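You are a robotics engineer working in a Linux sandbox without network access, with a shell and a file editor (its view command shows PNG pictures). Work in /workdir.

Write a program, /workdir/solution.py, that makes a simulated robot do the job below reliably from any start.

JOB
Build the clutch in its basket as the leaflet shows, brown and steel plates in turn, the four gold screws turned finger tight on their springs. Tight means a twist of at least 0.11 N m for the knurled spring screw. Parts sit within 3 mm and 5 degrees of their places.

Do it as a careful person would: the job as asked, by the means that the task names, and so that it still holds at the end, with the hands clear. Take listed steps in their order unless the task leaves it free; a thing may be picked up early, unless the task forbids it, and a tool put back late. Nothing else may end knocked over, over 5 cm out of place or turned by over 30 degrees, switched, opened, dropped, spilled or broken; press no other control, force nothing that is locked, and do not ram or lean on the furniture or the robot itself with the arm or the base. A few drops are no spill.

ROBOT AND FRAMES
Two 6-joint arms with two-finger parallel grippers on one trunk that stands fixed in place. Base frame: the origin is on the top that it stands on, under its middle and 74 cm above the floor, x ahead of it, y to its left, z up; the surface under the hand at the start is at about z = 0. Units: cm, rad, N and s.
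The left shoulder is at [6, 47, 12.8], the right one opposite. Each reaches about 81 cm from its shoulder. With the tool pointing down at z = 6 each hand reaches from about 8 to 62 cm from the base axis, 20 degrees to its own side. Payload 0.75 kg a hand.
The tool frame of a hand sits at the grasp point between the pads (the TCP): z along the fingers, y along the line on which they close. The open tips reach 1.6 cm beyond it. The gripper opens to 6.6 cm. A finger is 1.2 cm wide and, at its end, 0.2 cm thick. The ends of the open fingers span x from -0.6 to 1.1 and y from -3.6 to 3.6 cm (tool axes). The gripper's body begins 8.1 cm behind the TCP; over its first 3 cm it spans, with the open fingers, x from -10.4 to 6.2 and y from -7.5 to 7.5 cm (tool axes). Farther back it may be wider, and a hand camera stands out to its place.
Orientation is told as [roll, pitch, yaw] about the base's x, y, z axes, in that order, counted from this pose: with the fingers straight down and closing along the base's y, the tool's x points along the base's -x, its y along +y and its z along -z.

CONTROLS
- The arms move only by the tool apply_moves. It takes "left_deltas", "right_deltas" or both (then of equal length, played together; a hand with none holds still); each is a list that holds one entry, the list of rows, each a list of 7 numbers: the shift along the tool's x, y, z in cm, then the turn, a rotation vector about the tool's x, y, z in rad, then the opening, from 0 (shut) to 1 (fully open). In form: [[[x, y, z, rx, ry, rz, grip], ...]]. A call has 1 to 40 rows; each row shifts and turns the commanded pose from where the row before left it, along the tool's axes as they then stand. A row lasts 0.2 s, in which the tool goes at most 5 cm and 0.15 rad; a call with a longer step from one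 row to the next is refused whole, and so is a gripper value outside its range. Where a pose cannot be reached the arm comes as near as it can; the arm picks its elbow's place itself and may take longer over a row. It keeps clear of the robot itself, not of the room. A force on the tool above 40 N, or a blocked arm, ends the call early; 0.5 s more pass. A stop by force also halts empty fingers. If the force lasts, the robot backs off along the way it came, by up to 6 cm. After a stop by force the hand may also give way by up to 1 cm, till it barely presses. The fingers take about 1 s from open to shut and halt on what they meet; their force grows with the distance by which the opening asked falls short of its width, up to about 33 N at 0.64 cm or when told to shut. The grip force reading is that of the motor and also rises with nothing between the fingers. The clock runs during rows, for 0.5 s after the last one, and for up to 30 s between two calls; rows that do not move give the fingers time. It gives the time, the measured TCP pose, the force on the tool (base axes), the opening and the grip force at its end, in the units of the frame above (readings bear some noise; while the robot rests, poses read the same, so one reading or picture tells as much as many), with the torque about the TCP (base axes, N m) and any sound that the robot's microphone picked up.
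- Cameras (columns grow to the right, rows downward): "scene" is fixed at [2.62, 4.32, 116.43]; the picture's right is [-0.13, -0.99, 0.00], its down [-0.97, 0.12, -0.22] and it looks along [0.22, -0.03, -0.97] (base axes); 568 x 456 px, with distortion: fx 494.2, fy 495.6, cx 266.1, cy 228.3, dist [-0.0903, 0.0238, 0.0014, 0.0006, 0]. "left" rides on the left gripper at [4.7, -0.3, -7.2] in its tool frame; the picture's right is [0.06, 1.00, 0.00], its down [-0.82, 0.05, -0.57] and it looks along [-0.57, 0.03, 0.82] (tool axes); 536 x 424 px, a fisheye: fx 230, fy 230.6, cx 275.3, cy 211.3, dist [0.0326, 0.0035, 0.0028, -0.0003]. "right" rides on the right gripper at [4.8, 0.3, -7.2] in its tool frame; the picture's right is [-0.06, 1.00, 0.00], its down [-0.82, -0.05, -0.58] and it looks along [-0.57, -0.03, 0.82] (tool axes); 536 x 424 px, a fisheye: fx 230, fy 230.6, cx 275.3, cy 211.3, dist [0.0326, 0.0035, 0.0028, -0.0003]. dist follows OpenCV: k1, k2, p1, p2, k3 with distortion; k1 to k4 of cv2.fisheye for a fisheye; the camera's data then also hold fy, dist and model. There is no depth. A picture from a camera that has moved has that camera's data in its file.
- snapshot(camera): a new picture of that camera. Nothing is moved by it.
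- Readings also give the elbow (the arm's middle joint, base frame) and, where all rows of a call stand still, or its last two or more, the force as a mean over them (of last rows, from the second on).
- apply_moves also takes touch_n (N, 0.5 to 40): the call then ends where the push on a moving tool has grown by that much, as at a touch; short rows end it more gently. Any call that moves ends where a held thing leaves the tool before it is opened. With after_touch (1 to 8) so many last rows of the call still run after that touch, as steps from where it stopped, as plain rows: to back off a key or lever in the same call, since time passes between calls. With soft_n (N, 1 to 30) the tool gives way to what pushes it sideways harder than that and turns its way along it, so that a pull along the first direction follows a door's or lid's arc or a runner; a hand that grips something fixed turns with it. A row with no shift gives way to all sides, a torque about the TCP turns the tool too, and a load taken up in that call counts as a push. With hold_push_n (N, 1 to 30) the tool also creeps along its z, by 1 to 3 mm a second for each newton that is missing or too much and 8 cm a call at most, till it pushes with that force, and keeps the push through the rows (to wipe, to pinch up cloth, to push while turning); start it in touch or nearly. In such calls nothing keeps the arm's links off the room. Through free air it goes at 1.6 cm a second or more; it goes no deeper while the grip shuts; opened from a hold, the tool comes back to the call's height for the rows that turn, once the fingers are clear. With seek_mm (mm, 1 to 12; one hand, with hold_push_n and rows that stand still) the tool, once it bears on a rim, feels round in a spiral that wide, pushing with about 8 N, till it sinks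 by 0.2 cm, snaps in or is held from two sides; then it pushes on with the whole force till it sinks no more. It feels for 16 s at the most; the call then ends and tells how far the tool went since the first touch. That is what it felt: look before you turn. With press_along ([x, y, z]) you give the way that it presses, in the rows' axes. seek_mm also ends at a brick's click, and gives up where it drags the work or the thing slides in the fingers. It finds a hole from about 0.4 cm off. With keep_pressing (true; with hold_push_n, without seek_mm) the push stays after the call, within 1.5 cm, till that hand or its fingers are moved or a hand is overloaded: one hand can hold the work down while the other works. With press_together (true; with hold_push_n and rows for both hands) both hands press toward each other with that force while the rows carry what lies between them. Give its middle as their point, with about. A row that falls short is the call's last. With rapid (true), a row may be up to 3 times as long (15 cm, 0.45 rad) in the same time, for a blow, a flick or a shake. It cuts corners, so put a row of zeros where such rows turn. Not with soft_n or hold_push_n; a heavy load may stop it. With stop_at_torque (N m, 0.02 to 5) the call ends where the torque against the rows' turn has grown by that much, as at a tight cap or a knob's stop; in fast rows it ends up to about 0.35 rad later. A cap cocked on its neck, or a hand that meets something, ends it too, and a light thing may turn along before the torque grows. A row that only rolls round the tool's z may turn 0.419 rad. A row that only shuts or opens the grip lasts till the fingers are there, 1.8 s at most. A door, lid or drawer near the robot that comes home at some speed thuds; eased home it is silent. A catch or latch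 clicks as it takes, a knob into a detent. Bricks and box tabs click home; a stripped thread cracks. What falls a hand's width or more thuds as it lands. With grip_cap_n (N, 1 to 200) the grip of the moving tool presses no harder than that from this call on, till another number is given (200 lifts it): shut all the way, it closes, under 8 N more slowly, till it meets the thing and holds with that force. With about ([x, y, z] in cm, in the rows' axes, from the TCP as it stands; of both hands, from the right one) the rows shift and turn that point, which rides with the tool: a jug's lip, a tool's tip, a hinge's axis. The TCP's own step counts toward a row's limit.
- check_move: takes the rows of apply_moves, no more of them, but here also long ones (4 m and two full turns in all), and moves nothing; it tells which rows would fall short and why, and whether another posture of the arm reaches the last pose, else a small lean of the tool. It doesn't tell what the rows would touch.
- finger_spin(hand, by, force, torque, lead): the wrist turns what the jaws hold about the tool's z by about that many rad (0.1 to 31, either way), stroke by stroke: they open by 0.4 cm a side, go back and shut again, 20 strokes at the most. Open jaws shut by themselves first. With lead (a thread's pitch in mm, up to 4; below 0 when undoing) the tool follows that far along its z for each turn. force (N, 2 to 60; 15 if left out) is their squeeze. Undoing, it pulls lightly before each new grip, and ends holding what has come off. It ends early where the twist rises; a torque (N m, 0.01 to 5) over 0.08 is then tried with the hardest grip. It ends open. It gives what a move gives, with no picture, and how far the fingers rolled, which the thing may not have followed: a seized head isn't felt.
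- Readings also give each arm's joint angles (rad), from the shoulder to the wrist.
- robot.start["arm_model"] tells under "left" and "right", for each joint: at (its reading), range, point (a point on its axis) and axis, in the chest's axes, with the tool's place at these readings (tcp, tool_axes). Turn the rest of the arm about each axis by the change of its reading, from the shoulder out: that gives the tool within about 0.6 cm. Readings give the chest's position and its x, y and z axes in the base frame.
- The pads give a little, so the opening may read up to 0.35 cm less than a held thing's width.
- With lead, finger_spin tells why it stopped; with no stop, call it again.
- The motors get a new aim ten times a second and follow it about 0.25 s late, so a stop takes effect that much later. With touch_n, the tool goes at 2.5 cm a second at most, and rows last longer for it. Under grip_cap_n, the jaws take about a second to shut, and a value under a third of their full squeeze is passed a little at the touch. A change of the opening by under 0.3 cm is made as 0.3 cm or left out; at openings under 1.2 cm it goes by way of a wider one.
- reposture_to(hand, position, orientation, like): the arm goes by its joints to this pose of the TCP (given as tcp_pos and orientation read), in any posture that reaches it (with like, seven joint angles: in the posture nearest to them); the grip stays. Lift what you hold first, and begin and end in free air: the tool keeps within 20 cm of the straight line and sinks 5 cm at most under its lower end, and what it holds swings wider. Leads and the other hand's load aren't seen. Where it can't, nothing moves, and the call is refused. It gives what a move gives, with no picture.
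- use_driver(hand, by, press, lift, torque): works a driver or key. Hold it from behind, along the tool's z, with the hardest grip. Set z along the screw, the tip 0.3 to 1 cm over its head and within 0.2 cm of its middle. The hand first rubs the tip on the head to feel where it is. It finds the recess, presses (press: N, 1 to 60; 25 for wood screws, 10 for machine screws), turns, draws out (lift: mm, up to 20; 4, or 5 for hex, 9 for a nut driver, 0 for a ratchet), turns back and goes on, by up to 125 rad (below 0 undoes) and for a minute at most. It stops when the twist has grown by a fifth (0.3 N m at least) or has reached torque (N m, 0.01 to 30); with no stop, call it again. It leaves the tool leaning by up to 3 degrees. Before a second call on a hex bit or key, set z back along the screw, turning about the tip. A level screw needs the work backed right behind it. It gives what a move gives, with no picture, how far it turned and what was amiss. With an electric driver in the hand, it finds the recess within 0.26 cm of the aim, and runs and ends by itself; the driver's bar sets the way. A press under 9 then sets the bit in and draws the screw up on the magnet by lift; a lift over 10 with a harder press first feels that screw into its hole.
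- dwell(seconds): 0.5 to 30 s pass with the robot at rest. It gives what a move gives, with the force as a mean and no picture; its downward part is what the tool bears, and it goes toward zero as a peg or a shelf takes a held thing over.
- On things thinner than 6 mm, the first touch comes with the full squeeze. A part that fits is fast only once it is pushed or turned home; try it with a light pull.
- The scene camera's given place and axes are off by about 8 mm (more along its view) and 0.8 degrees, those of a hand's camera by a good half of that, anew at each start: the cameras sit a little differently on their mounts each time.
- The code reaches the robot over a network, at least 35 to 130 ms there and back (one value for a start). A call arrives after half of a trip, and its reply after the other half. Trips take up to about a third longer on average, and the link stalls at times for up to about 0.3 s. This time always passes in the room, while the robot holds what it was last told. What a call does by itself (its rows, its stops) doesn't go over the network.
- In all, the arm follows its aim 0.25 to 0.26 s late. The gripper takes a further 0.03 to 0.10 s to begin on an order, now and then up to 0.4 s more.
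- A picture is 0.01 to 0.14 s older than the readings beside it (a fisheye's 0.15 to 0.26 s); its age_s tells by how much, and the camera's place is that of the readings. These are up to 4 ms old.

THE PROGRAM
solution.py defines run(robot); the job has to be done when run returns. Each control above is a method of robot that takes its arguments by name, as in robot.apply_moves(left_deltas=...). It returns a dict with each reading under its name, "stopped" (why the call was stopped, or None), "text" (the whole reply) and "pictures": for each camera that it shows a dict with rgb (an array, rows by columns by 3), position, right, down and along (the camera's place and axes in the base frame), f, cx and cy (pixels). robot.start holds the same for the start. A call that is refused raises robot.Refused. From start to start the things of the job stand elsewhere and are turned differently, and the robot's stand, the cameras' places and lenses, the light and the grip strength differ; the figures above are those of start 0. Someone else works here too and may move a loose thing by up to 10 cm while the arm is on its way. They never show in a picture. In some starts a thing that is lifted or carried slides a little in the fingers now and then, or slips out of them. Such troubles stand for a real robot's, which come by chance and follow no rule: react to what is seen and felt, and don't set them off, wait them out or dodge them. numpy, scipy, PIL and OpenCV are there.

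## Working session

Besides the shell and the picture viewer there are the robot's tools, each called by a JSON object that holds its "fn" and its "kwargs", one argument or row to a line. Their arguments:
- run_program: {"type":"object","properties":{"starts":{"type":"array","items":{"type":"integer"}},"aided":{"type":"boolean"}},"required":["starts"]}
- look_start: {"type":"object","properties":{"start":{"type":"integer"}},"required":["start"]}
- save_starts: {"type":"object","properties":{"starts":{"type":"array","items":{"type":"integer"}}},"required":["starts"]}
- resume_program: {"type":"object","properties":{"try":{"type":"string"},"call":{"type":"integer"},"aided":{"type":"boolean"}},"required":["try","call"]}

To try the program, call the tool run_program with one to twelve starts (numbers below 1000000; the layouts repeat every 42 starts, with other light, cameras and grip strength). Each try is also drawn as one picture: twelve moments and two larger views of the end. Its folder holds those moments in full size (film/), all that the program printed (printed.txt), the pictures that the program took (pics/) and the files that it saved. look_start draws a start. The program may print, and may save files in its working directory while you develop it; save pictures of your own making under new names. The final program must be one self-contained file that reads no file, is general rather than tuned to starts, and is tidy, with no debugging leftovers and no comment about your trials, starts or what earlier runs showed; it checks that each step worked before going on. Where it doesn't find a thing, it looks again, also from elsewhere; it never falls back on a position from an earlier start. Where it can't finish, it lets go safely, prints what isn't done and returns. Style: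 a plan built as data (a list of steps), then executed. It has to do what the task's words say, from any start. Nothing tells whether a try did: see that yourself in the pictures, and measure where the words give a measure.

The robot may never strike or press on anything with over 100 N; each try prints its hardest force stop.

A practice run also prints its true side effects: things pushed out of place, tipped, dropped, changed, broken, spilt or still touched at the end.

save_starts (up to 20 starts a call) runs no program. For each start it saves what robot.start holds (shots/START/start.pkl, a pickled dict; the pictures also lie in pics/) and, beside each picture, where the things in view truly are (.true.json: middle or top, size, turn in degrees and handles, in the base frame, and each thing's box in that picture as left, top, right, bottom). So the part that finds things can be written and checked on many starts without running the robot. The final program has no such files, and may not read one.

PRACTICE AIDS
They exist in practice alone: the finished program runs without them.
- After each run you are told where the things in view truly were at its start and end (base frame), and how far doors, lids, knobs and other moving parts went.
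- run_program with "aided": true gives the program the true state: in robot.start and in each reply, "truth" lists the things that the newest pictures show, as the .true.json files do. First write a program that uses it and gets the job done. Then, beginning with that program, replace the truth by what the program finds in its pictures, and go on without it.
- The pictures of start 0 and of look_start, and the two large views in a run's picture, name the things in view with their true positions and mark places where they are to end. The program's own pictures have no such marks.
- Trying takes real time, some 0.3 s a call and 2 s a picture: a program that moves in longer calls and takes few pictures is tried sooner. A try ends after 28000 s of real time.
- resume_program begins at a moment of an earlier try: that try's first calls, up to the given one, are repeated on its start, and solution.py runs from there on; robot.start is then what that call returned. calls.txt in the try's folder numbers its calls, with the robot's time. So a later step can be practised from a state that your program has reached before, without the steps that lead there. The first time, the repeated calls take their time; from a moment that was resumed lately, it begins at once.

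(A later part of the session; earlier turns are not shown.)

```bash
cd /workdir; grep -hE 'DROP|fallen|settled|TROUBLE|locate|route|PICK|=====|grasp|loose|PUT' runs/031_start2/log.txt | cut -c1-190
```

```text
[120 v41] loose [('pressu', 44.4, 39.6, 0.6), ('brown ', 44.0, 19.5, 1.4), ('brown ', 27.8, 35.4, 1.4), ('brown ', 28.0, 19.4, 1.5), ('steel ', 24.9, -35.9, 1.3), ('steel ', 26.7, -17.3, 1.4
[120 v41] ===== first brown plate t 177.0 cpu 17
[126 v43] locate brown plate [28.  19.4  1.5] score 0.88 truth err [ 0.4 -0.6 -0. ] tilt 0/0 yaw -90
[126 v43] route 0.9 direct
[126 v43] PICK brown plate left [28.  19.4  1.5] slope 0.00 upper True table False open 3.6
[139 v44] grasp left w 1.86 of 1.97 miss (-1.2 -1.0 -2.4 mm|-0.6 -0.3 -0.2)
[142 v45] DROP brown plate off 3.8
[147 v45] TROUBLE forced drop in ['g', 'carry_out', 'advance', 'pass_on', '_drop'] [9] max 0.70 n100
[155 v46] settled False 0.59 0.49 0.39 0.49 0.47 0.39 0.34 n75 False
[160 v48] settled False 0.74 0.74 0.56 0.49 0.48 0.42 0.40 n111 False
[160 v48] settled False 0.59 0.50 0.49 0.50 0.49 0.43 0.46 n102 False
[160 v48] TROUBLE the brown plate is not in its place in ['run', 'g', 'carry_out', 'advance', 'confirm'] 0.59 0.50 0.49 0.50 0.49 0.43 0.46 n102
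[183 v54] fallen brown plate 6 views score 0.68 [0.  6.3 4.6] truth err [ 0.2 -0.5  0.9] tilt 44/44 yaw -176
[189 v56] locate brown plate [32.6  6.7  4.6] score 0.87 truth err [-0.  -0.8  0.7] tilt 44/44 yaw -176
[189 v56] route 3.2 direct
[189 v56] PICK brown plate left [32.6  6.7  4.6] slope 0.77 upper True table False open 3.6
[199 v57] grasp left w 1.86 of 1.97 miss (0.1 0.0 -0.1 mm|0.1 -0.4 0.0)
[200 v57] TROUBLE the left arm was stopped: stopped in row 7 (left hand): the held thing left the tool; the commanded pose is now the measured one in ['rise', 'g', 'move', 'follow', 'play'] 
[228 v63] fallen brown plate 6 views score 0.76 [0.  6.3 4.7] truth err [ 0.3 -0.2  1.6] tilt 44/44 yaw -175
[234 v65] locate brown plate [32.6  6.7  4.6] score 0.85 truth err [ 0.5 -0.5  0.9] tilt 44/44 yaw -175
[234 v65] route 3.0 direct
[234 v65] PICK brown plate left [32.6  6.7  4.6] slope 0.77 upper True table False open 3.6
[246 v66] grasp left w 1.86 of 1.97 miss (-1.6 0.1 0.6 mm|-0.7 -0.4 -0.4)
[249 v67] DROP brown plate off 1.9
[254 v67] TROUBLE forced drop in ['g', 'carry_out', 'advance', 'pass_on', '_drop'] [9] max 0.77 n99
[262 v68] settled False 0.59 0.53 0.46 0.42 0.50 0.36 0.40 n101 False
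[267 v70] settled False 0.63 0.51 0.46 0.47 0.47 0.41 0.40 n107 False
[267 v70] settled False 0.52 0.54 0.46 0.47 0.40 0.40 0.40 n118 False
[267 v70] TROUBLE the brown plate is not in its place in ['run', 'g', 'carry_out', 'advance', 'confirm'] 0.52 0.54 0.46 0.47 0.40 0.40 0.40 n118
[290 v76] fallen brown plate 6 views score 0.83 [1.7 1.7 7.7] truth err [-0.7 -0.6  0.3] tilt 17/18 yaw 8
[296 v78] locate brown plate [34.4  2.2  7.7] score 0.84 truth err [-0.4 -0.6  0.3] tilt 17/18 yaw 8
[296 v78] route 7.6 direct
[296 v78] PICK brown plate left [34.4  2.2  7.7] slope 0.17 upper True table False open 2.8
[308 v79] grasp left w 1.1 of 1.17 miss (-0.4 0.3 -0.4 mm|0.7 -0.8 0.1)
[311 v80] DROP brown plate off 7.7
[316 v80] TROUBLE forced drop in ['g', 'carry_out', 'advance', 'pass_on', '_drop'] [9] max 0.75 n92
[343 v86] fallen brown plate 6 views score 0.83 [-3.6  4.1  5.4] truth err [0.  0.1 1.3] tilt 38/39 yaw 105
[349 v88] locate brown plate [29.   4.5  5.4] score 0.85 truth err [ 0.2 -0.1  1.4] tilt 38/38 yaw 105
[349 v88] route 2.8 direct
[349 v88] PICK brown plate right [29.   4.5  5.4] slope 0.54 upper True table False open 3.6
[361 v89] grasp right w 1.86 of 1.97 miss (-0.7 -0.3 -0.4 mm|0.3 -0.2 0.0)
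[378 v94] settled (-0.1 0.4 -0.6 mm|-0.0 -0.1 -0.0) 0.88 0.87 0.62 0.52 0.54 0.41 0.44 n109 truth err [-0.1  0.4 -0.1] tilt 0/0 yaw 90
[378 v94] ===== first steel plate t 648.0 cpu 65
[383 v96] locate steel plate [ 26.7 -17.3   1.3] score 0.90 truth err [-0.3  1.2 -1. ] tilt 0/1 yaw -90
[383 v96] route 1.7 direct
[383 v96] PICK steel plate right [ 26.7 -17.3   1.3] slope 0.01 upper True table False open 2.8
[395 v97] grasp right w 1.06 of 1.17 miss (-0.1 -0.3 -0.6 mm|-0.2 0.9 0.0)
[398 v98] DROP steel plate off 4.7
[403 v98] TROUBLE forced drop in ['g', 'carry_out', 'advance', 'pass_on', '_drop'] [9] max 0.83 n68
[411 v99] settled False 0.69 0.75 0.60 0.53 0.55 0.44 n52 False
[415 v101] settled False 0.78 0.79 0.65 0.65 0.65 0.63 n113 False
[415 v101] settled False 0.84 0.83 0.59 0.60 0.54 0.56 n88 False
[415 v101] TROUBLE the steel plate is not in its place in ['run', 'g', 'carry_out', 'advance', 'confirm'] 0.84 0.83 0.59 0.60 0.54 0.56 n88
[436 v107] fallen steel plate 6 views score 0.77 [-11.5   0.3   2.1] truth err [ 0.4 -0.3 -0.2] tilt 21/22 yaw -107
[442 v109] locate steel plate [21.2  0.5  1.9] score 0.85 truth err [ 0.9 -1.2 -1.8] tilt 21/22 yaw -107
[442 v109] route 2.9 direct
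[442 v109] PICK steel plate right [21.2  0.5  1.9] slope 0.38 upper True table False open 2.8
[457 v110] grasp right w 1.06 of 1.17 miss (1.3 -0.7 0.4 mm|0.3 -0.9 -0.1)
[460 v111] DROP steel plate off 0.6
[465 v111] TROUBLE forced drop in ['g', 'carry_out', 'advance', 'pass_on', '_drop'] [9] max 0.81 n70
[473 v112] settled (1.6 -0.6 -1.6 mm|-0.5 -3.4 0.1) 0.63 0.68 0.64 0.53 0.40 0.40 n78 truth err [  6.5  -0.6 -16.6] tilt 3/3 yaw 30
[473 v112] ===== pressure plate t 812.0 cpu 83
[479 v114] locate pressure plate [44.5 39.7  0.5] score 0.89 truth err [ 1.9  1.1 -1. ] tilt 0/0 yaw -20
[479 v114] route 0.3 direct
[479 v114] PICK pressure plate left [44.5 39.7  0.5] slope 0.12 upper True table False open 4.2
[488 v115] grasp left w 2.55 of 2.58 miss (-0.8 -0.7 -0.5 mm|0.0 0.1 0.2)
[491 v116] DROP pressure plate off 7.9
[496 v116] TROUBLE forced drop in ['g', 'carry_out', 'advance', 'pass_on', '_drop'] [9] max 0.76 n125
[523 v122] fallen pressure plate 6 views score 0.66 [-0.7  8.7  4.4] truth err [-0.2  0.4  1. ] tilt 46/47 yaw -133
[529 v124] locate pressure plate [31.8  9.1  4.2] score 0.69 truth err [-0.3 -0.7 -1.4] tilt 46/46 yaw -133
[545 v128] locate pressure plate [31.9  9.2  4.2] score 0.67 truth err [-0.2  0.5 -1. ] tilt 46/47 yaw -133
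[545 v128] route 2.9 direct
[545 v128] PICK pressure plate left [31.9  9.2  4.2] slope 0.75 upper True table False open 4.2
[555 v129] grasp left w 2.55 of 2.58 miss (0.9 0.2 1.4 mm|-0.0 0.2 0.3)
[559 v130] DROP pressure plate off 4.8
[564 v130] TROUBLE forced drop in ['g', 'carry_out', 'advance', 'pass_on', '_drop'] [9] max 0.82 n126
[572 v131] settled (-1.2 3.4 4.3 mm|1.4 5.6 0.5) [9] max 0.46 n171 truth err [-30.2 -86.2  30.3] tilt 44/6 yaw -16
[577 v133] settled (1.4 2.8 21.3 mm|1.6 -1.2 0.4) [9] max 0.48 n170 truth err [-29.1 -86.8  47.3] tilt 44/2 yaw -16
[577 v133] settled False [9] max 0.40 n161 False
[577 v133] TROUBLE the pressure plate is not in its place in ['run', 'g', 'carry_out', 'advance', 'confirm'] [9] max 0.40 n161
[600 v139] fallen pressure plate 6 views score 0.67 [3.  8.5 4.3] truth err [0.7 0.4 0.7] tilt 44/44 yaw -16
[606 v141] locate pressure plate [35.6  8.8  4.2] score 0.71 truth err [ 0.9 -0.7  0. ] tilt 44/44 yaw -16
[622 v145] locate pressure plate [35.5  9.   4.1] score 0.66 truth err [ 0.1  0.6 -0.6] tilt 44/45 yaw -16
[622 v145] route 2.8 direct
[622 v145] PICK pressure plate left [35.5  9.   4.1] slope 0.48 upper True table False open 4.2
[631 v146] grasp left w 2.55 of 2.58 miss (-0.7 0.3 1.9 mm|-1.1 1.1 0.1)
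[634 v147] DROP pressure plate off 0.4
[639 v147] TROUBLE forced drop in ['g', 'carry_out', 'advance', 'pass_on', '_drop'] [9] max 0.72 n129
[647 v148] settled False [9] max 0.27 n150 False
[652 v150] settled False [9] max 0.35 n141 False
[652 v150] settled False [9] max 0.30 n164 False
[652 v150] TROUBLE the pressure plate is not in its place in ['run', 'g', 'carry_out', 'advance', 'confirm'] [9] max 0.30 n164
[675 v156] fallen pressure plate 6 views score 0.69 [0.2 0.7 9.3] truth err [0.6 0.4 1.3] tilt 0/0 yaw -88
[680 v158] locate pressure plate [32.8  1.1  9.1] score 0.70 truth err [ 1.2 -0.7 -0.8] tilt 0/0 yaw -88
[696 v162] locate pressure plate [32.8  1.3  9.1] score 0.64 truth err [ 0.8  1.4 -1.3] tilt 0/0 yaw -88
[696 v162] route inf None
[696 v162] TROUBLE the pressure plate cannot be gripped where it lies in ['run', 'g', 'carry_out', 'advance', 'fetch'] [9] max 0.30 n164
[705 v164] locate pressure plate [32.7  1.   9.1] score 0.70 truth err [ 0.1 -1.3 -0.8] tilt 0/1 yaw -88
[720 v168] locate pressure plate [32.8  1.2  9.1] score 0.70 truth err [ 1.2  0.7 -0.6] tilt 0/0 yaw -88
[720 v168] route inf None
[720 v168] TROUBLE the pressure plate cannot be gripped where it lies in ['run', 'g', 'carry_out', 'advance', 'fetch'] [9] max 0.30 n164
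[729 v170] locate pressure plate [32.8  1.1  9.1] score 0.69 truth err [ 1.2 -0.6 -0.9] tilt 0/0 yaw -88
[744 v174] locate pressure plate [32.9  1.2  9.1] score 0.65 truth err [ 1.5  0.7 -0.9] tilt 0/0 yaw -88
[744 v174] route inf None
[744 v174] TROUBLE the pressure plate cannot be gripped where it lies in ['run', 'g', 'carry_out', 'advance', 'fetch'] [9] max 0.30 n164
[753 v176] locate pressure plate [32.8  1.1  9. ] score 0.64 truth err [ 1.1 -1.  -1.6] tilt 0/0 yaw -88
[768 v180] locate pressure plate [32.8  1.2  9.1] score 0.66 truth err [ 1.4  0.1 -0.9] tilt 0/0 yaw -88
[768 v180] route inf None
[768 v180] TROUBLE the pressure plate cannot be gripped where it lies in ['run', 'g', 'carry_out', 'advance', 'fetch'] [9] max 0.30 n164
[777 v182] locate pressure plate [32.7  1.   9.1] score 0.74 truth err [-0.2 -1.5 -1.3] tilt 0/0 yaw -88
[777 v182] route inf None
[777 v182] TROUBLE the pressure plate cannot be gripped where it lies in ['run', 'g', 'carry_out', 'advance', 'fetch'] [9] max 0.30 n164
[784 v184] locate pressure plate [32.8  1.1  9. ] score 0.65 truth err [ 1.  -0.9 -1.7] tilt 0/0 yaw -88
[799 v188] locate pressure plate [32.9  1.2  9.1] score 0.67 truth err [ 1.5  0.5 -1.1] tilt 0/0 yaw -88
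[799 v188] route inf None
[799 v188] TROUBLE the pressure plate cannot be gripped where it lies in ['run', 'g', 'carry_out', 'advance', 'fetch'] [9] max 0.30 n164
[808 v190] locate pressure plate [32.8  1.1  9.1] score 0.68 truth err [ 1.4 -1.  -1.2] tilt 0/1 yaw -88
[823 v194] locate pressure plate [32.9  1.2  9.1] score 0.66 truth err [ 1.7  0.8 -1. ] tilt 0/1 yaw -88
[823 v194] route inf None
[823 v194] TROUBLE the pressure plate cannot be gripped where it lies in ['run', 'g', 'carry_out', 'advance', 'fetch'] [9] max 0.30 n164
[823 v194] TROUBLE gave up on pressure plate in ['<module>', 'run', 'run', 'g', 'carry_out'] [9] max 0.30 n164
```

```bash
cd /workdir; for s in 5 12; do echo == $s; grep -hE 'DROP|fallen|settled|TROUBLE|locate|route|PICK|=====|grasp|PUT' runs/031_start$s/log.txt | cut -c1-170; done
```

```text
== 5
[118 v41] ===== first brown plate t 180.6 cpu 17
[126 v43] locate brown plate [24.4 19.1  1.5] score 0.87 truth err [ 0.  -0.2 -0.2] tilt 0/0 yaw -90
[126 v43] route 0.9 direct
[126 v43] PICK brown plate left [24.4 19.1  1.5] slope 0.00 upper True table False open 3.6
[138 v44] grasp left w 1.89 of 1.97 miss (-0.7 -1.3 -0.3 mm|0.0 0.0 -0.3)
[141 v45] DROP brown plate off 1.2
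[146 v45] TROUBLE forced drop in ['g', 'carry_out', 'advance', 'pass_on', '_drop'] [9] max 0.77 n96
[154 v46] settled False 0.60 0.43 0.43 0.50 0.42 0.43 0.41 n81 False
[159 v48] settled False 0.54 0.55 0.45 0.45 0.39 0.44 0.44 n140 False
[159 v48] settled False 0.60 0.43 0.46 0.50 0.38 0.42 0.48 n99 False
[159 v48] TROUBLE the brown plate is not in its place in ['run', 'g', 'carry_out', 'advance', 'confirm'] 0.60 0.43 0.46 0.50 0.38 0.42 0.48 n99
[179 v54] fallen brown plate 6 views score 0.82 [ 0.8 -0.4  6.9] truth err [-0.3  0.3  0.9] tilt 3/3 yaw 175
[185 v56] locate brown plate [29.8 -0.2  6.8] score 0.82 truth err [0.  0.4 0.5] tilt 3/3 yaw 175
[185 v56] route 3.1 direct
[185 v56] PICK brown plate left [29.8 -0.2  6.8] slope 0.05 upper True table False open 3.6
[196 v57] grasp left w 1.89 of 1.97 miss (0.7 0.7 1.4 mm|-0.7 -0.3 0.1)
[199 v58] DROP brown plate off 3.4
[204 v58] TROUBLE forced drop in ['g', 'carry_out', 'advance', 'pass_on', '_drop'] [9] max 0.81 n96
[212 v59] settled False 0.70 0.47 0.47 0.53 0.40 0.40 0.38 n53 False
[217 v61] settled False 0.65 0.62 0.53 0.44 0.41 0.43 0.43 n119 False
[217 v61] settled False 0.71 0.60 0.50 0.55 0.54 0.50 0.45 n109 False
[217 v61] TROUBLE the brown plate is not in its place in ['run', 'g', 'carry_out', 'advance', 'confirm'] 0.71 0.60 0.50 0.55 0.54 0.50 0.45 n109
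[238 v67] fallen brown plate 6 views score 0.74 [-8.   3.5  4. ] truth err [ 0.7 -0.3  0.8] tilt 39/38 yaw 51
[246 v69] locate brown plate [20.9  3.6  3.9] score 0.86 truth err [ 0.4 -0.1  0.2] tilt 39/39 yaw 51
[246 v69] route 3.1 direct
[246 v69] PICK brown plate left [20.9  3.6  3.9] slope 0.67 upper True table False open 3.6
[258 v70] grasp left w 1.89 of 1.97 miss (0.1 0.2 0.0 mm|0.2 1.4 0.3)
[261 v71] DROP brown plate off 4.9
[266 v71] TROUBLE forced drop in ['g', 'carry_out', 'advance', 'pass_on', '_drop'] [9] max 0.78 n96
[274 v72] settled False 0.57 0.45 0.45 0.54 0.50 0.39 0.35 n60 False
[279 v74] settled False 0.63 0.63 0.43 0.43 0.45 0.36 0.38 n110 False
[279 v74] settled False 0.62 0.54 0.43 0.50 0.50 0.49 0.41 n91 False
[279 v74] TROUBLE the brown plate is not in its place in ['run', 'g', 'carry_out', 'advance', 'confirm'] 0.62 0.54 0.43 0.50 0.50 0.49 0.41 n91
[300 v80] fallen brown plate 6 views score 0.71 [-1.2  7.6  4.3] truth err [ 0.6 -1.2  0.5] tilt 43/43 yaw 144
[308 v82] locate brown plate [27.7  7.7  4.2] score 0.87 truth err [ 0.8 -1.2  0.4] tilt 43/42 yaw 144
[308 v82] route 5.2 direct
[308 v82] PICK brown plate left [27.7  7.7  4.2] slope 0.48 upper True table False open 3.6
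[318 v83] grasp left w 1.9 of 1.97 miss (1.4 0.1 0.4 mm|0.6 0.3 0.1)
[333 v88] settled (-0.3 0.0 -0.6 mm|-0.0 -0.2 -0.1) 0.86 0.87 0.66 0.60 0.45 0.44 0.48 n113 truth err [-0.3  0.  -0.1] tilt 0/0 yaw -90
[333 v88] ===== first steel plate t 584.6 cpu 58
[340 v90] locate steel plate [ 24.7 -18.8   1.3] score 0.91 truth err [ 0.9  0.5 -0.9] tilt 0/1 yaw -90
[340 v90] route 2.7 direct
[340 v90] PICK steel plate right [ 24.7 -18.8   1.3] slope 0.02 upper True table False open 2.2
[350 v91] grasp right w 1.09 of 1.17 miss (-0.7 -0.5 -0.0 mm|-0.5 0.5 0.1)
[353 v92] DROP steel plate off 0.9
[358 v92] TROUBLE forced drop in ['g', 'carry_out', 'advance', 'pass_on', '_drop'] [9] max 0.81 n68
[366 v93] settled (-0.4 1.2 -1.7 mm|-0.3 0.1 -0.3) 0.91 0.90 0.69 0.44 0.43 0.44 n89 truth err [-0.4  0.2 -0.7] tilt 0/0 yaw -90
[366 v93] ===== pressure plate t 636.9 cpu 63
[372 v95] locate pressure plate [41.  36.9  0.5] score 0.90 truth err [ 1.3  1.1 -1. ] tilt 0/0 yaw -147
[372 v95] route 0.3 direct
[372 v95] PICK pressure plate left [41.  36.9  0.5] slope 0.12 upper True table False open 4.2
[382 v96] grasp left w 2.56 of 2.58 miss (0.4 0.1 0.5 mm|0.8 0.5 -0.3)
[385 v97] DROP pressure plate off 6.4
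[390 v97] TROUBLE forced drop in ['g', 'carry_out', 'advance', 'pass_on', '_drop'] [9] max 0.88 n120
[417 v103] fallen pressure plate 6 views score 0.76 [12.4  3.8  1.4] truth err [-0.1 -0.5  1.4] tilt 7/7 yaw -143
[423 v105] locate pressure plate [41.5  4.   1.2] score 0.84 truth err [ 0.8 -1.3 -1.3] tilt 7/8 yaw -143
[423 v105] route 1.2 direct
[423 v105] PICK pressure plate left [41.5  4.   1.2] slope 0.11 upper True table False open 4.2
[436 v106] grasp left w 2.55 of 2.58 miss (-0.9 -0.4 -0.6 mm|0.5 0.4 -0.3)
[439 v107] DROP pressure plate off 2.1
[444 v107] TROUBLE forced drop in ['g', 'carry_out', 'advance', 'pass_on', '_drop'] [9] max 0.78 n120
[452 v108] settled (0.8 0.1 -1.2 mm|-0.3 3.9 0.6) [9] max 0.49 n142 truth err [-94.9 -73.3  40.8] tilt 21/4 yaw -88
== 12
[120 v41] ===== first brown plate t 178.2 cpu 17
[128 v43] locate brown plate [23.2 23.9  1.5] score 0.87 truth err [ 0.  -0.2 -0.2] tilt 0/0 yaw -90
[128 v43] route 0.9 direct
[128 v43] PICK brown plate left [23.2 23.9  1.5] slope 0.00 upper True table False open 3.6
[139 v44] grasp left w 1.9 of 1.97 miss (0.7 0.5 0.2 mm|-0.9 0.9 -0.2)
[142 v45] TROUBLE the left arm was stopped: stopped in row 12 (left hand): the held thing left the tool; the commanded pose is now the measured one in ['pass_on', '_drop'
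[170 v51] fallen brown plate 6 views score 0.80 [-5.8 11.8  1.7] truth err [-0.3  0.4 -0.1] tilt 2/2 yaw -139
[176 v53] locate brown plate [21.9 16.7  1.7] score 0.85 truth err [ 0.2 -0.  -0.1] tilt 2/2 yaw -139
[176 v53] route 1.1 direct
[176 v53] PICK brown plate left [21.9 16.7  1.7] slope 0.04 upper True table False open 3.6
[186 v54] grasp left w 1.9 of 1.97 miss (-0.9 -0.4 0.4 mm|-0.1 0.6 -0.3)
[189 v55] DROP brown plate off 8.8
[194 v55] TROUBLE forced drop in ['g', 'carry_out', 'advance', 'pass_on', '_drop'] [9] max 0.68 n97
[221 v61] fallen brown plate 6 views score 0.79 [7.3 0.8 4.5] truth err [-0.4  0.5  1.5] tilt 44/44 yaw -126
[227 v63] locate brown plate [34.9  5.7  4.5] score 0.88 truth err [-0.8  0.4  0.8] tilt 44/44 yaw -126
[227 v63] route 2.5 direct
[227 v63] PICK brown plate left [34.9  5.7  4.5] slope 0.76 upper True table False open 3.6
[239 v64] grasp left w 1.9 of 1.97 miss (0.4 0.6 -0.7 mm|-0.1 0.3 0.0)
[242 v65] DROP brown plate off 7.6
[247 v65] TROUBLE forced drop in ['g', 'carry_out', 'advance', 'pass_on', '_drop'] [9] max 0.80 n97
[274 v71] fallen brown plate 6 views score 0.80 [-10.2   9.1   1.1] truth err [0.3 0.1 0.5] tilt 9/9 yaw -143
[280 v73] locate brown plate [17.5 14.   1.1] score 0.85 truth err [ 0.7 -0.1  0.3] tilt 9/8 yaw -143
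[280 v73] route 1.5 direct
[280 v73] PICK brown plate left [17.5 14.   1.1] slope 0.15 upper True table False open 3.6
[289 v74] grasp left w 1.9 of 1.97 miss (-0.4 0.7 0.2 mm|-0.8 0.4 -0.1)
[316 v82] settled (0.2 -0.4 -0.9 mm|0.0 -0.1 -0.1) 0.90 0.89 0.64 0.47 0.46 0.48 0.39 n114 truth err [ 0.2 -0.4 -0.4] tilt 0/0 yaw 180
[316 v82] ===== first steel plate t 532.9 cpu 52
[323 v84] locate steel plate [ 21.3 -13.9   1.2] score 0.93 truth err [ 0.9  0.7 -1.9] tilt 0/1 yaw -90
[323 v84] route 1.9 direct
[323 v84] PICK steel plate right [ 21.3 -13.9   1.2] slope 0.01 upper True table False open 2.8
[332 v85] grasp right w 1.09 of 1.17 miss (-1.1 -0.3 -0.3 mm|-0.3 0.4 0.1)
[335 v86] DROP steel plate off 3.9
[340 v86] TROUBLE forced drop in ['g', 'carry_out', 'advance', 'pass_on', '_drop'] [9] max 0.82 n66
[348 v87] settled False 0.77 0.70 0.61 0.63 0.48 0.46 n81 False
[353 v89] settled False 0.67 0.57 0.52 0.56 0.61 0.56 n75 False
[353 v89] settled False 0.77 0.70 0.45 0.51 0.54 0.51 n87 False
[353 v89] TROUBLE the steel plate is not in its place in ['run', 'g', 'carry_out', 'advance', 'confirm'] 0.77 0.70 0.45 0.51 0.54 0.51 n87
[374 v95] fallen steel plate 6 views score 0.68 [ 2.9 -7.6  3.9] truth err [-0.7  0.8 -0.2] tilt 44/44 yaw -124
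[382 v97] locate steel plate [30.6 -2.7  3.8] score 0.84 truth err [-0.6  1.2 -1. ] tilt 44/44 yaw -124
[382 v97] route 4.1 direct
[382 v97] PICK steel plate right [30.6 -2.7  3.8] slope 0.77 upper True table False open 2.8
[391 v98] grasp right w 1.09 of 1.17 miss (0.1 0.2 0.8 mm|-0.1 -0.1 -0.2)
[394 v99] DROP steel plate off 2.1
[399 v99] TROUBLE forced drop in ['g', 'carry_out', 'advance', 'pass_on', '_drop'] [9] max 0.85 n68
[407 v100] settled False 0.64 0.66 0.65 0.52 0.56 0.49 n83 False
[412 v102] settled False 0.75 0.49 0.40 0.47 0.44 0.47 n72 False
[412 v102] settled False 0.61 0.42 0.46 0.50 0.56 0.55 n84 False
[412 v102] TROUBLE the steel plate is not in its place in ['run', 'g', 'carry_out', 'advance', 'confirm'] 0.61 0.42 0.46 0.50 0.56 0.55 n84
[433 v108] fallen steel plate 6 views score 0.69 [-1.5 -1.5  7.9] truth err [0.3 0.5 1. ] tilt 16/16 yaw 7
[439 v110] locate steel plate [26.2  3.3  7.7] score 0.79 truth err [ 0.5 -0.2 -0.6] tilt 16/16 yaw 7
[439 v110] route 7.3 direct
[439 v110] PICK steel plate right [26.2  3.3  7.7] slope 0.29 upper True table False open 2.8
[450 v111] grasp right w 1.07 of 1.17 miss (-0.0 -0.1 0.9 mm|-0.4 -0.2 -0.4)
[453 v112] DROP steel plate off 0.0
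[458 v112] TROUBLE forced drop in ['g', 'carry_out', 'advance', 'pass_on', '_drop'] [9] max 0.84 n67
[466 v113] settled (0.1 0.6 -2.6 mm|0.1 -0.1 -0.2) 0.80 0.83 0.72 0.60 0.55 0.50 n92 truth err [ 0.1  0.6 -1.6] tilt 0/0 yaw -90
[466 v113] ===== pressure plate t 796.4 cpu 85
[472 v115] locate pressure plate [48.4 38.2  0.4] score 0.87 truth err [ 1.4 -1.6 -2.4] tilt 0/0 yaw 100
[472 v115] route 0.3 direct
[472 v115] PICK pressure plate left [48.4 38.2  0.4] slope 0.12 upper True table False open 4.2
[482 v116] grasp left w 2.55 of 2.58 miss (0.0 1.1 0.5 mm|-0.6 0.6 0.1)
[485 v117] DROP pressure plate off 8.7
[490 v117] TROUBLE forced drop in ['g', 'carry_out', 'advance', 'pass_on', '_drop'] [9] max 0.83 n129
[517 v123] fallen pressure plate 6 views score 0.73 [ 3.6 20.9  2.3] truth err [-0.3  0.5 17.5] tilt 178/3 yaw -70
[523 v125] locate pressure plate [31.2 25.7  2. ] score 0.75 truth err [-0.9 -1.2 14. ] tilt 178/3 yaw -70
[523 v125] route 0.8 direct
[523 v125] PICK pressure plate left [31.2 25.7  2. ] slope 0.06 upper True table False open 4.2
[537 v126] TROUBLE the fingers missed the pressure plate in ['fetch', 'g', 'pick', 'g', 'grasp'] 0.55 0.55 n148
[547 v128] locate pressure plate [31.3 25.7  1.9] score 0.72 truth err [-0.8 -1.4 13.3] tilt 178/3 yaw -70
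[547 v128] route 0.5 direct
[547 v128] PICK pressure plate left [31.3 25.7  1.9] slope 0.15 upper True table False open 4.2
[558 v129] TROUBLE the fingers missed the pressure plate in ['fetch', 'g', 'pick', 'g', 'grasp'] 0.53 0.53 n156
[567 v131] locate pressure plate [31.4 25.7  2. ] score 0.73 truth err [ 0.5 -1.3 13.7] tilt 178/2 yaw -70
[567 v131] route 1.1 direct
[567 v131] PICK pressure plate left [31.4 25.7  2. ] slope 0.13 upper True table False open 4.2
[577 v132] TROUBLE the fingers missed the pressure plate in ['fetch', 'g', 'pick', 'g', 'grasp'] 0.46 0.46 n155
[586 v134] locate pressure plate [31.2 25.7  1.9] score 0.71 truth err [-0.7 -1.7 13.5] tilt 178/1 yaw -70
[598 v138] locate pressure plate [31.3 25.9  2. ] score 0.72 truth err [-0.4  0.5 14.3] tilt 178/1 yaw -70
[598 v138] route 1.5 direct
[598 v138] PICK pressure plate left [31.3 25.9  2. ] slope 0.13 upper True table False open 4.2
[609 v139] TROUBLE the fingers missed the pressure plate in ['fetch', 'g', 'pick', 'g', 'grasp'] 0.56 0.58 n159
[618 v141] locate pressure plate [31.4 25.8  2. ] score 0.75 truth err [ 0.6 -0.3 13.9] tilt 178/2 yaw -70
[618 v141] route 1.1 direct
[618 v141] PICK pressure plate left [31.4 25.8  2. ] slope 0.13 upper True table False open 4.2
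[629 v142] TROUBLE the fingers missed the pressure plate in ['fetch', 'g', 'pick', 'g', 'grasp'] 0.57 0.57 n155
[638 v144] locate pressure plate [31.2 25.7  2.1] score 0.75 truth err [-1.1 -1.2 15.4] tilt 178/3 yaw -70
[638 v144] route 1.4 direct
[638 v144] PICK pressure plate left [31.2 25.7  2.1] slope 0.18 upper True table False open 4.2
[650 v145] TROUBLE the fingers missed the pressure plate in ['fetch', 'g', 'pick', 'g', 'grasp'] 0.45 0.45 n159
[659 v147] locate pressure plate [31.3 25.8  2.1] score 0.76 truth err [-0.5 -0.5 14.6] tilt 178/3 yaw -70
[659 v147] route 1.4 direct
[659 v147] PICK pressure plate left [31.3 25.8  2.1] slope 0.06 upper True table False open 4.2
[673 v148] TROUBLE the fingers missed the pressure plate in ['fetch', 'g', 'pick', 'g', 'grasp'] 0.60 0.59 n154
[682 v150] locate pressure plate [31.4 25.8  2. ] score 0.72 truth err [ 1.2 -0.2 14. ] tilt 178/3 yaw -70
[694 v154] locate pressure plate [31.3 25.8  2. ] score 0.73 truth err [-0.8 -0.4 14.1] tilt 178/3 yaw -70
[694 v154] route 1.7 direct
[694 v154] PICK pressure plate left [31.3 25.8  2. ] slope 0.05 upper True table False open 4.2
[704 v155] TROUBLE the fingers missed the pressure plate in ['fetch', 'g', 'pick', 'g', 'grasp'] 0.55 0.55 n149
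[704 v155] TROUBLE gave up on pressure plate in ['<module>', 'run', 'run', 'g', 'carry_out'] 0.55 0.55 n149
```

```bash
cd /workdir; grep -hE 'DROP|fallen|settled|TROUBLE|locate|route|PICK|=====|grasp|PUT|loose' runs/031_start20/log.txt | sed -n '20,200p' | sed -E 's/ in \[.*//; s/ fixtures.*//' | cut -c1-170
```

```text
[235 v64] fallen brown plate 6 views score 0.81 [-0.   4.5  6.3] truth err [ 0.6 -0.2  1.4] tilt 33/33 yaw 165
[243 v66] locate brown plate [22.9  4.6  6.3] score 0.86 truth err [ 0.3 -0.5  0.6] tilt 33/32 yaw 165
[243 v66] route 2.8 direct
[243 v66] PICK brown plate left [22.9  4.6  6.3] slope 0.57 upper True table False open 3.6
[254 v67] grasp left w 1.87 of 1.97 miss (0.2 0.4 0.8 mm|0.2 -0.1 -0.0)
[257 v68] DROP brown plate off 8.3
[262 v68] TROUBLE forced drop
[288 v74] fallen brown plate 6 views score 0.88 [-12.3  -7.3   1.1] truth err [0.8 0.2 0.3] tilt 9/9 yaw 108
[294 v76] locate brown plate [10.7 -7.2  1.1] score 0.87 truth err [0.4 0.3 0.1] tilt 9/9 yaw 108
[294 v76] route 1.4 direct
[294 v76] PICK brown plate right [10.7 -7.2  1.1] slope 0.16 upper True table False open 3.6
[308 v77] grasp right w 1.87 of 1.97 miss (-0.1 1.0 -0.8 mm|0.8 0.0 -0.1)
[325 v82] settled (0.1 0.2 -1.0 mm|-0.2 0.1 -0.1) 0.85 0.86 0.57 0.44 0.49 0.42 0.44 n113 truth err [ 0.2  0.2 -0.5] tilt 0/0 yaw 180
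[325 v82] ===== first steel plate t 582.6 cpu 55
[330 v84] locate steel plate [ 26.  -39.9   0.8] score 0.92 truth err [-0.2 -0.6 -0.2] tilt 8/8 yaw -78
[330 v84] route 2.0 direct
[330 v84] PICK steel plate right [ 26.  -39.9   0.8] slope 0.15 upper True table False open 2.8
[341 v85] grasp right w 1.07 of 1.17 miss (-0.3 -1.0 0.3 mm|-0.1 0.3 0.3)
[344 v86] DROP steel plate off 4.4
[349 v86] TROUBLE forced drop
[357 v87] settled False 0.71 0.64 0.56 0.47 0.52 0.47 n83 False
[362 v89] settled False 0.85 0.82 0.68 0.62 0.59 0.52 n110 False
[362 v89] settled False 0.66 0.49 0.50 0.52 0.47 0.47 n83 False
[362 v89] TROUBLE the steel plate is not in its place
[385 v95] fallen steel plate 6 views score 0.39 [-3.7 -3.1  5.8] truth err [0.8 0.2 0.3] tilt 56/57 yaw 52
[385 v95] loose [('steel ', 18.6, -19.8, 1.3)]
[454 v119] loose [('steel ', 18.6, -19.8, 1.3)]
[474 v125] fallen steel plate 6 views score 0.39 [-3.7 -3.1  5.8] truth err [1.1 0.4 0.4] tilt 56/56 yaw 52
[474 v125] loose [('steel ', 18.6, -19.8, 1.3)]
[480 v127] locate steel plate [ 18.7 -19.8   1.3] score 0.90 truth err [ 0.8  0.4 -1.1] tilt 0/0 yaw -88
[486 v129] locate screw [ 15.6 -17.9   2.1] score 0.75 truth err [-10.4  -2.5  -1.9] tilt 88/88 yaw 12
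[486 v129] PICK screw right [ 15.6 -17.9   2.1] slope 0.20 upper True table False open 3.2
[497 v130] TROUBLE the fingers missed the screw
[507 v132] locate steel plate [ 18.5 -19.4   1.3] score 0.88 truth err [-1.1  0.6 -1.1] tilt 0/1 yaw -88
[513 v134] locate screw [ 15.5 -17.5   2.3] score 0.80 truth err [ 0.2  0.1 -0. ] tilt 88/88 yaw 98
[513 v134] route 4.3 direct
[513 v134] PICK steel plate right [ 18.5 -19.4   1.3] slope 0.17 upper True table False open 3.1
[523 v135] grasp right w 1.43 of 1.55 miss (-0.3 0.4 -0.0 mm|0.8 0.0 0.1)
[526 v136] DROP steel plate off 1.0
[531 v136] TROUBLE forced drop
[538 v137] settled (0.9 -0.2 16.6 mm|1.7 7.3 5.7) 0.46 0.49 0.48 0.48 0.81 0.69 n97 truth err [ 0.   0.8 -1.4] tilt 9/8 yaw -82
[543 v139] settled (0.6 -0.1 14.5 mm|2.3 5.7 -2.9) 0.66 0.64 0.77 0.80 0.74 0.78 n116 truth err [-0.3  0.9 -3.5] tilt 9/6 yaw -82
[543 v139] settled (-0.2 -0.4 17.0 mm|1.3 7.5 -0.6) 0.52 0.61 0.59 0.67 0.75 0.80 n88 truth err [-1.1  0.6 -1. ] tilt 9/8 yaw -82
[543 v139] TROUBLE the steel plate is not in its place
[566 v145] fallen steel plate 6 views score 0.79 [ 0.1 -0.1  6.9] truth err [ 0.   0.4 -0.2] tilt 9/9 yaw -82
[572 v147] locate steel plate [23.1  0.1  6.8] score 0.77 truth err [-0.3  0.9 -1. ] tilt 9/8 yaw -82
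[572 v147] route 5.2 direct
[572 v147] PICK steel plate right [23.1  0.1  6.8] slope 0.29 upper True table False open 2.8
[582 v148] grasp right w 1.14 of 1.17 miss (-0.3 -5.2 0.7 mm|2.5 0.8 -0.6)
[584 v149] PUT DOWN at [ 51. -30.   0.] lean 0.00
[603 v152] locate steel plate [ 51.2 -30.   -0. ] score 0.85 truth err [-0.6  0.  -1.5] tilt 0/1 yaw -121
[603 v152] route 6.8 direct
[603 v152] PICK steel plate right [ 51.2 -30.   -0. ] slope 0.02 upper True table True open 2.8
[616 v153] grasp right w 1.04 of 1.17 miss (0.3 -0.9 -1.9 mm|0.0 0.9 -0.1)
[619 v154] DROP steel plate off 10.9
[624 v154] TROUBLE forced drop
[651 v160] fallen steel plate 6 views score 0.89 [13.7  1.   0.7] truth err [-0.2  0.1 -0.1] tilt 6/7 yaw -45
[659 v162] locate steel plate [36.7  1.1  0.6] score 0.91 truth err [ 0.2 -0.4 -1.4] tilt 6/7 yaw -45
[667 v164] locate screw [43.1 -0.2  0.8] score 0.94 truth err [ 0.6 -0.   0.8] tilt 180/180 yaw 99
[667 v164] PICK screw right [43.1 -0.2  0.8] slope 0.12 upper False table False open 2.2
[680 v165] grasp right w 0.39 of 0.58 miss (-2.3 -1.0 -1.2 mm|0.1 -0.5 0.1)
[682 v166] PUT DOWN at [9.  9.  1.4] lean 3.14
[700 v169] locate steel plate [36.7  1.1  0.6] score 0.90 truth err [ 0.2 -0.2 -1.2] tilt 6/7 yaw -45
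[706 v171] locate lifter [37.7  6.1  1.8] score 0.40 truth err [-59.9 -40.9   8.3] tilt 108/106 yaw -53
[723 v175] locate lifter [37.8  5.7  0.9] score 0.39 truth err [-63.  -44.5  -0.8] tilt 108/102 yaw -53
[745 v181] loose [('lifter', 28.9, 22.1, 11.0)]
[751 v183] locate steel plate [36.7  1.1  0.6] score 0.90 truth err [-0.  -0.4 -1.3] tilt 6/7 yaw -45
[751 v183] route 2.3 direct
[751 v183] PICK steel plate left [36.7  1.1  0.6] slope 0.12 upper True table False open 2.8
[762 v184] grasp left w 1.07 of 1.17 miss (0.1 1.0 -0.6 mm|0.0 -0.6 -0.0)
[765 v185] DROP steel plate off 10.2
[770 v185] TROUBLE forced drop
[797 v191] fallen steel plate 6 views score 0.66 [2.  8.8 3.8] truth err [ 0.4 -0.3  0.4] tilt 44/45 yaw -2
[803 v193] locate steel plate [25.   8.8  3.8] score 0.89 truth err [ 0.4 -0.9 -0.2] tilt 44/44 yaw -2
[803 v193] route 4.2 direct
[803 v193] PICK steel plate left [25.   8.8  3.8] slope 0.66 upper True table False open 2.8
[814 v194] grasp left w 1.07 of 1.17 miss (-0.0 0.0 -0.3 mm|-1.0 0.1 -0.0)
[838 v201] settled (-0.2 0.2 3.2 mm|1.9 -0.0 0.1) 0.68 0.65 0.64 0.51 0.55 0.59 n99 truth err [ -1.2  -0.8 -10.8] tilt 16/2 yaw 148
[842 v203] settled (-0.2 -0.2 12.5 mm|-3.8 6.4 0.3) 0.68 0.65 0.79 0.81 0.79 0.78 n101 truth err [-1.1 -1.1 -1.5] tilt 16/7 yaw 148
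[842 v203] settled (1.1 1.7 14.5 mm|-3.5 3.0 -0.0) 0.56 0.65 0.64 0.65 0.66 0.58 n121 truth err [0.1 0.8 0.5] tilt 16/5 yaw 148
[842 v203] TROUBLE the steel plate is not in its place
[864 v209] fallen steel plate 6 views score 0.77 [0.1 0.1 6.5] truth err [-0.2  0.1  0.4] tilt 16/16 yaw 148
[870 v211] locate steel plate [23.1  0.3  6.4] score 0.74 truth err [-0.1  0.8 -0.6] tilt 16/17 yaw 148
[870 v211] route 5.2 direct
[870 v211] PICK steel plate right [23.1  0.3  6.4] slope 0.28 upper True table False open 2.8
[879 v212] grasp right w 1.07 of 1.17 miss (-0.4 0.5 2.1 mm|0.9 -0.9 -0.4)
[897 v218] settled (1.0 0.3 11.3 mm|-3.7 8.0 -0.4) 0.56 0.59 0.77 0.70 0.69 0.52 n103 truth err [ 0.1 -0.6 -0.8] tilt 14/9 yaw 148
[902 v220] settled (-0.1 1.4 9.1 mm|-4.1 11.5 -0.7) 0.59 0.71 0.84 0.82 0.67 0.63 n111 truth err [-0.9  0.5 -2.9] tilt 14/12 yaw 148
[902 v220] settled (-0.3 -0.0 -1.6 mm|4.8 -0.8 -0.1) 0.49 0.46 0.48 0.55 0.56 0.55 n82 truth err [ -1.3  -1.1 -13.6] tilt 14/5 yaw 148
[902 v220] TROUBLE the steel plate is not in its place
[926 v226] fallen steel plate 6 views score 0.79 [0.1 0.1 6.3] truth err [-0.5 -0.1  0.3] tilt 14/14 yaw 148
[932 v228] locate steel plate [23.   0.3  6.2] score 0.80 truth err [-0.8  0.8 -1. ] tilt 14/14 yaw 148
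[932 v228] route 6.7 direct
[932 v228] PICK steel plate right [23.   0.3  6.2] slope 0.24 upper True table False open 2.2
[942 v229] grasp right w 1.04 of 1.17 miss (-1.7 -0.8 0.1 mm|-1.0 0.5 0.1)
[956 v234] settled (0.1 -0.6 3.5 mm|-3.7 5.5 0.9) 0.54 0.48 0.56 0.47 0.48 0.55 n103 truth err [-0.8 -0.5 -9.5] tilt 15/7 yaw 148
[961 v236] settled (0.4 0.6 11.6 mm|-3.1 11.5 -1.0) 0.65 0.59 0.79 0.65 0.67 0.61 n124 truth err [-0.4  0.7 -1.4] tilt 15/12 yaw 148
[961 v236] settled (0.9 0.1 15.8 mm|0.5 4.1 0.8) 0.46 0.46 0.43 0.42 0.55 0.55 n71 truth err [-0.1  0.   2.8] tilt 15/4 yaw 148
[961 v236] TROUBLE the steel plate is not in its place
[985 v242] fallen steel plate 6 views score 0.72 [0.  0.  6.5] truth err [-0.5  0.1  0.8] tilt 15/15 yaw 148
[991 v244] locate steel plate [23.1  0.2  6.4] score 0.76 truth err [ 0.   0.6 -0.2] tilt 15/14 yaw 148
[991 v244] route 6.0 direct
[991 v244] PICK steel plate right [23.1  0.2  6.4] slope 0.25 upper True table False open 2.8
[1001 v245] TROUBLE the fingers missed the steel plate
[1011 v247] locate steel plate [23.1  0.2  6.1] score 0.78 truth err [-0.4  0.6 -0.9] tilt 12/13 yaw 148
[1011 v247] route 7.5 direct
[1011 v247] PICK steel plate right [23.1  0.2  6.1] slope 0.30 upper True table False open 2.8
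[1023 v248] grasp right w 1.04 of 1.17 miss (0.7 0.7 -0.2 mm|1.4 -0.8 -0.1)
[1041 v254] settled (1.4 0.1 16.9 mm|-1.4 5.4 -1.1) 0.44 0.39 0.48 0.50 0.63 0.57 n94 truth err [0.5 0.1 3.9] tilt 14/6 yaw 148
[1046 v256] settled (-0.4 0.4 10.9 mm|-4.2 11.2 -0.9) 0.72 0.71 0.88 0.84 0.81 0.71 n118 truth err [-1.2  0.4 -2.1] tilt 14/12 yaw 148
[1046 v256] settled (0.8 0.8 13.4 mm|-1.9 1.1 1.4) 0.34 0.36 0.47 0.50 0.52 0.48 n90 truth err [-0.2  0.8  0.4] tilt 14/2 yaw 148
[1046 v256] TROUBLE the steel plate is not in its place
[1069 v262] fallen steel plate 6 views score 0.75 [0.  0.  6.4] truth err [-0.5  0.1 -0.1] tilt 14/14 yaw 148
[1075 v264] locate steel plate [23.1  0.2  6.3] score 0.73 truth err [-0.3  0.8 -1.5] tilt 14/15 yaw 148
[1075 v264] route 7.0 direct
[1075 v264] PICK steel plate right [23.1  0.2  6.3] slope 0.25 upper True table False open 2.8
[1085 v265] grasp right w 1.07 of 1.17 miss (-0.1 -0.2 1.1 mm|-1.2 0.8 -0.2)
[1105 v270] TROUBLE the right arm was stopped: stopped in row 10 (right hand): the held thing left the tool; the commanded pose is now the measured one
[1115 v271] settled False 0.38 0.34 0.45 0.33 0.42 0.38 n76 False
[1120 v273] settled (0.5 1.2 -3.5 mm|-2.6 1.5 0.0) 0.53 0.51 0.47 0.51 0.45 0.46 n94 truth err [  6.6  -2.8 -21.5] tilt 7/3 yaw -37
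[1120 v273] settled False 0.40 0.48 0.43 0.42 0.39 0.46 n87 False
[1120 v273] TROUBLE the steel plate is not in its place
[1143 v279] fallen steel plate 6 views score 0.79 [-0.6  0.4  6.9] truth err [ 0.5 -0.5 -0.1] tilt 7/7 yaw -37
[1151 v281] locate steel plate [22.4  0.4  6.8] score 0.81 truth err [ 0.1 -1.  -1.5] tilt 7/7 yaw -37
[1151 v281] route 4.5 direct
[1151 v281] PICK steel plate left [22.4  0.4  6.8] slope 0.31 upper True table False open 2.8
[1162 v282] grasp left w 0.94 of 1.17 miss (-0.4 -0.2 -0.3 mm|-0.8 -1.2 0.1)
[1168 v284] TROUBLE the left arm was stopped: stopped in row 10 (left hand): the held thing left the tool; the commanded pose is now the measured one
[1168 v284] TROUBLE gave up on first steel plate
[1168 v284] TROUBLE there is no place for the steel plate
```

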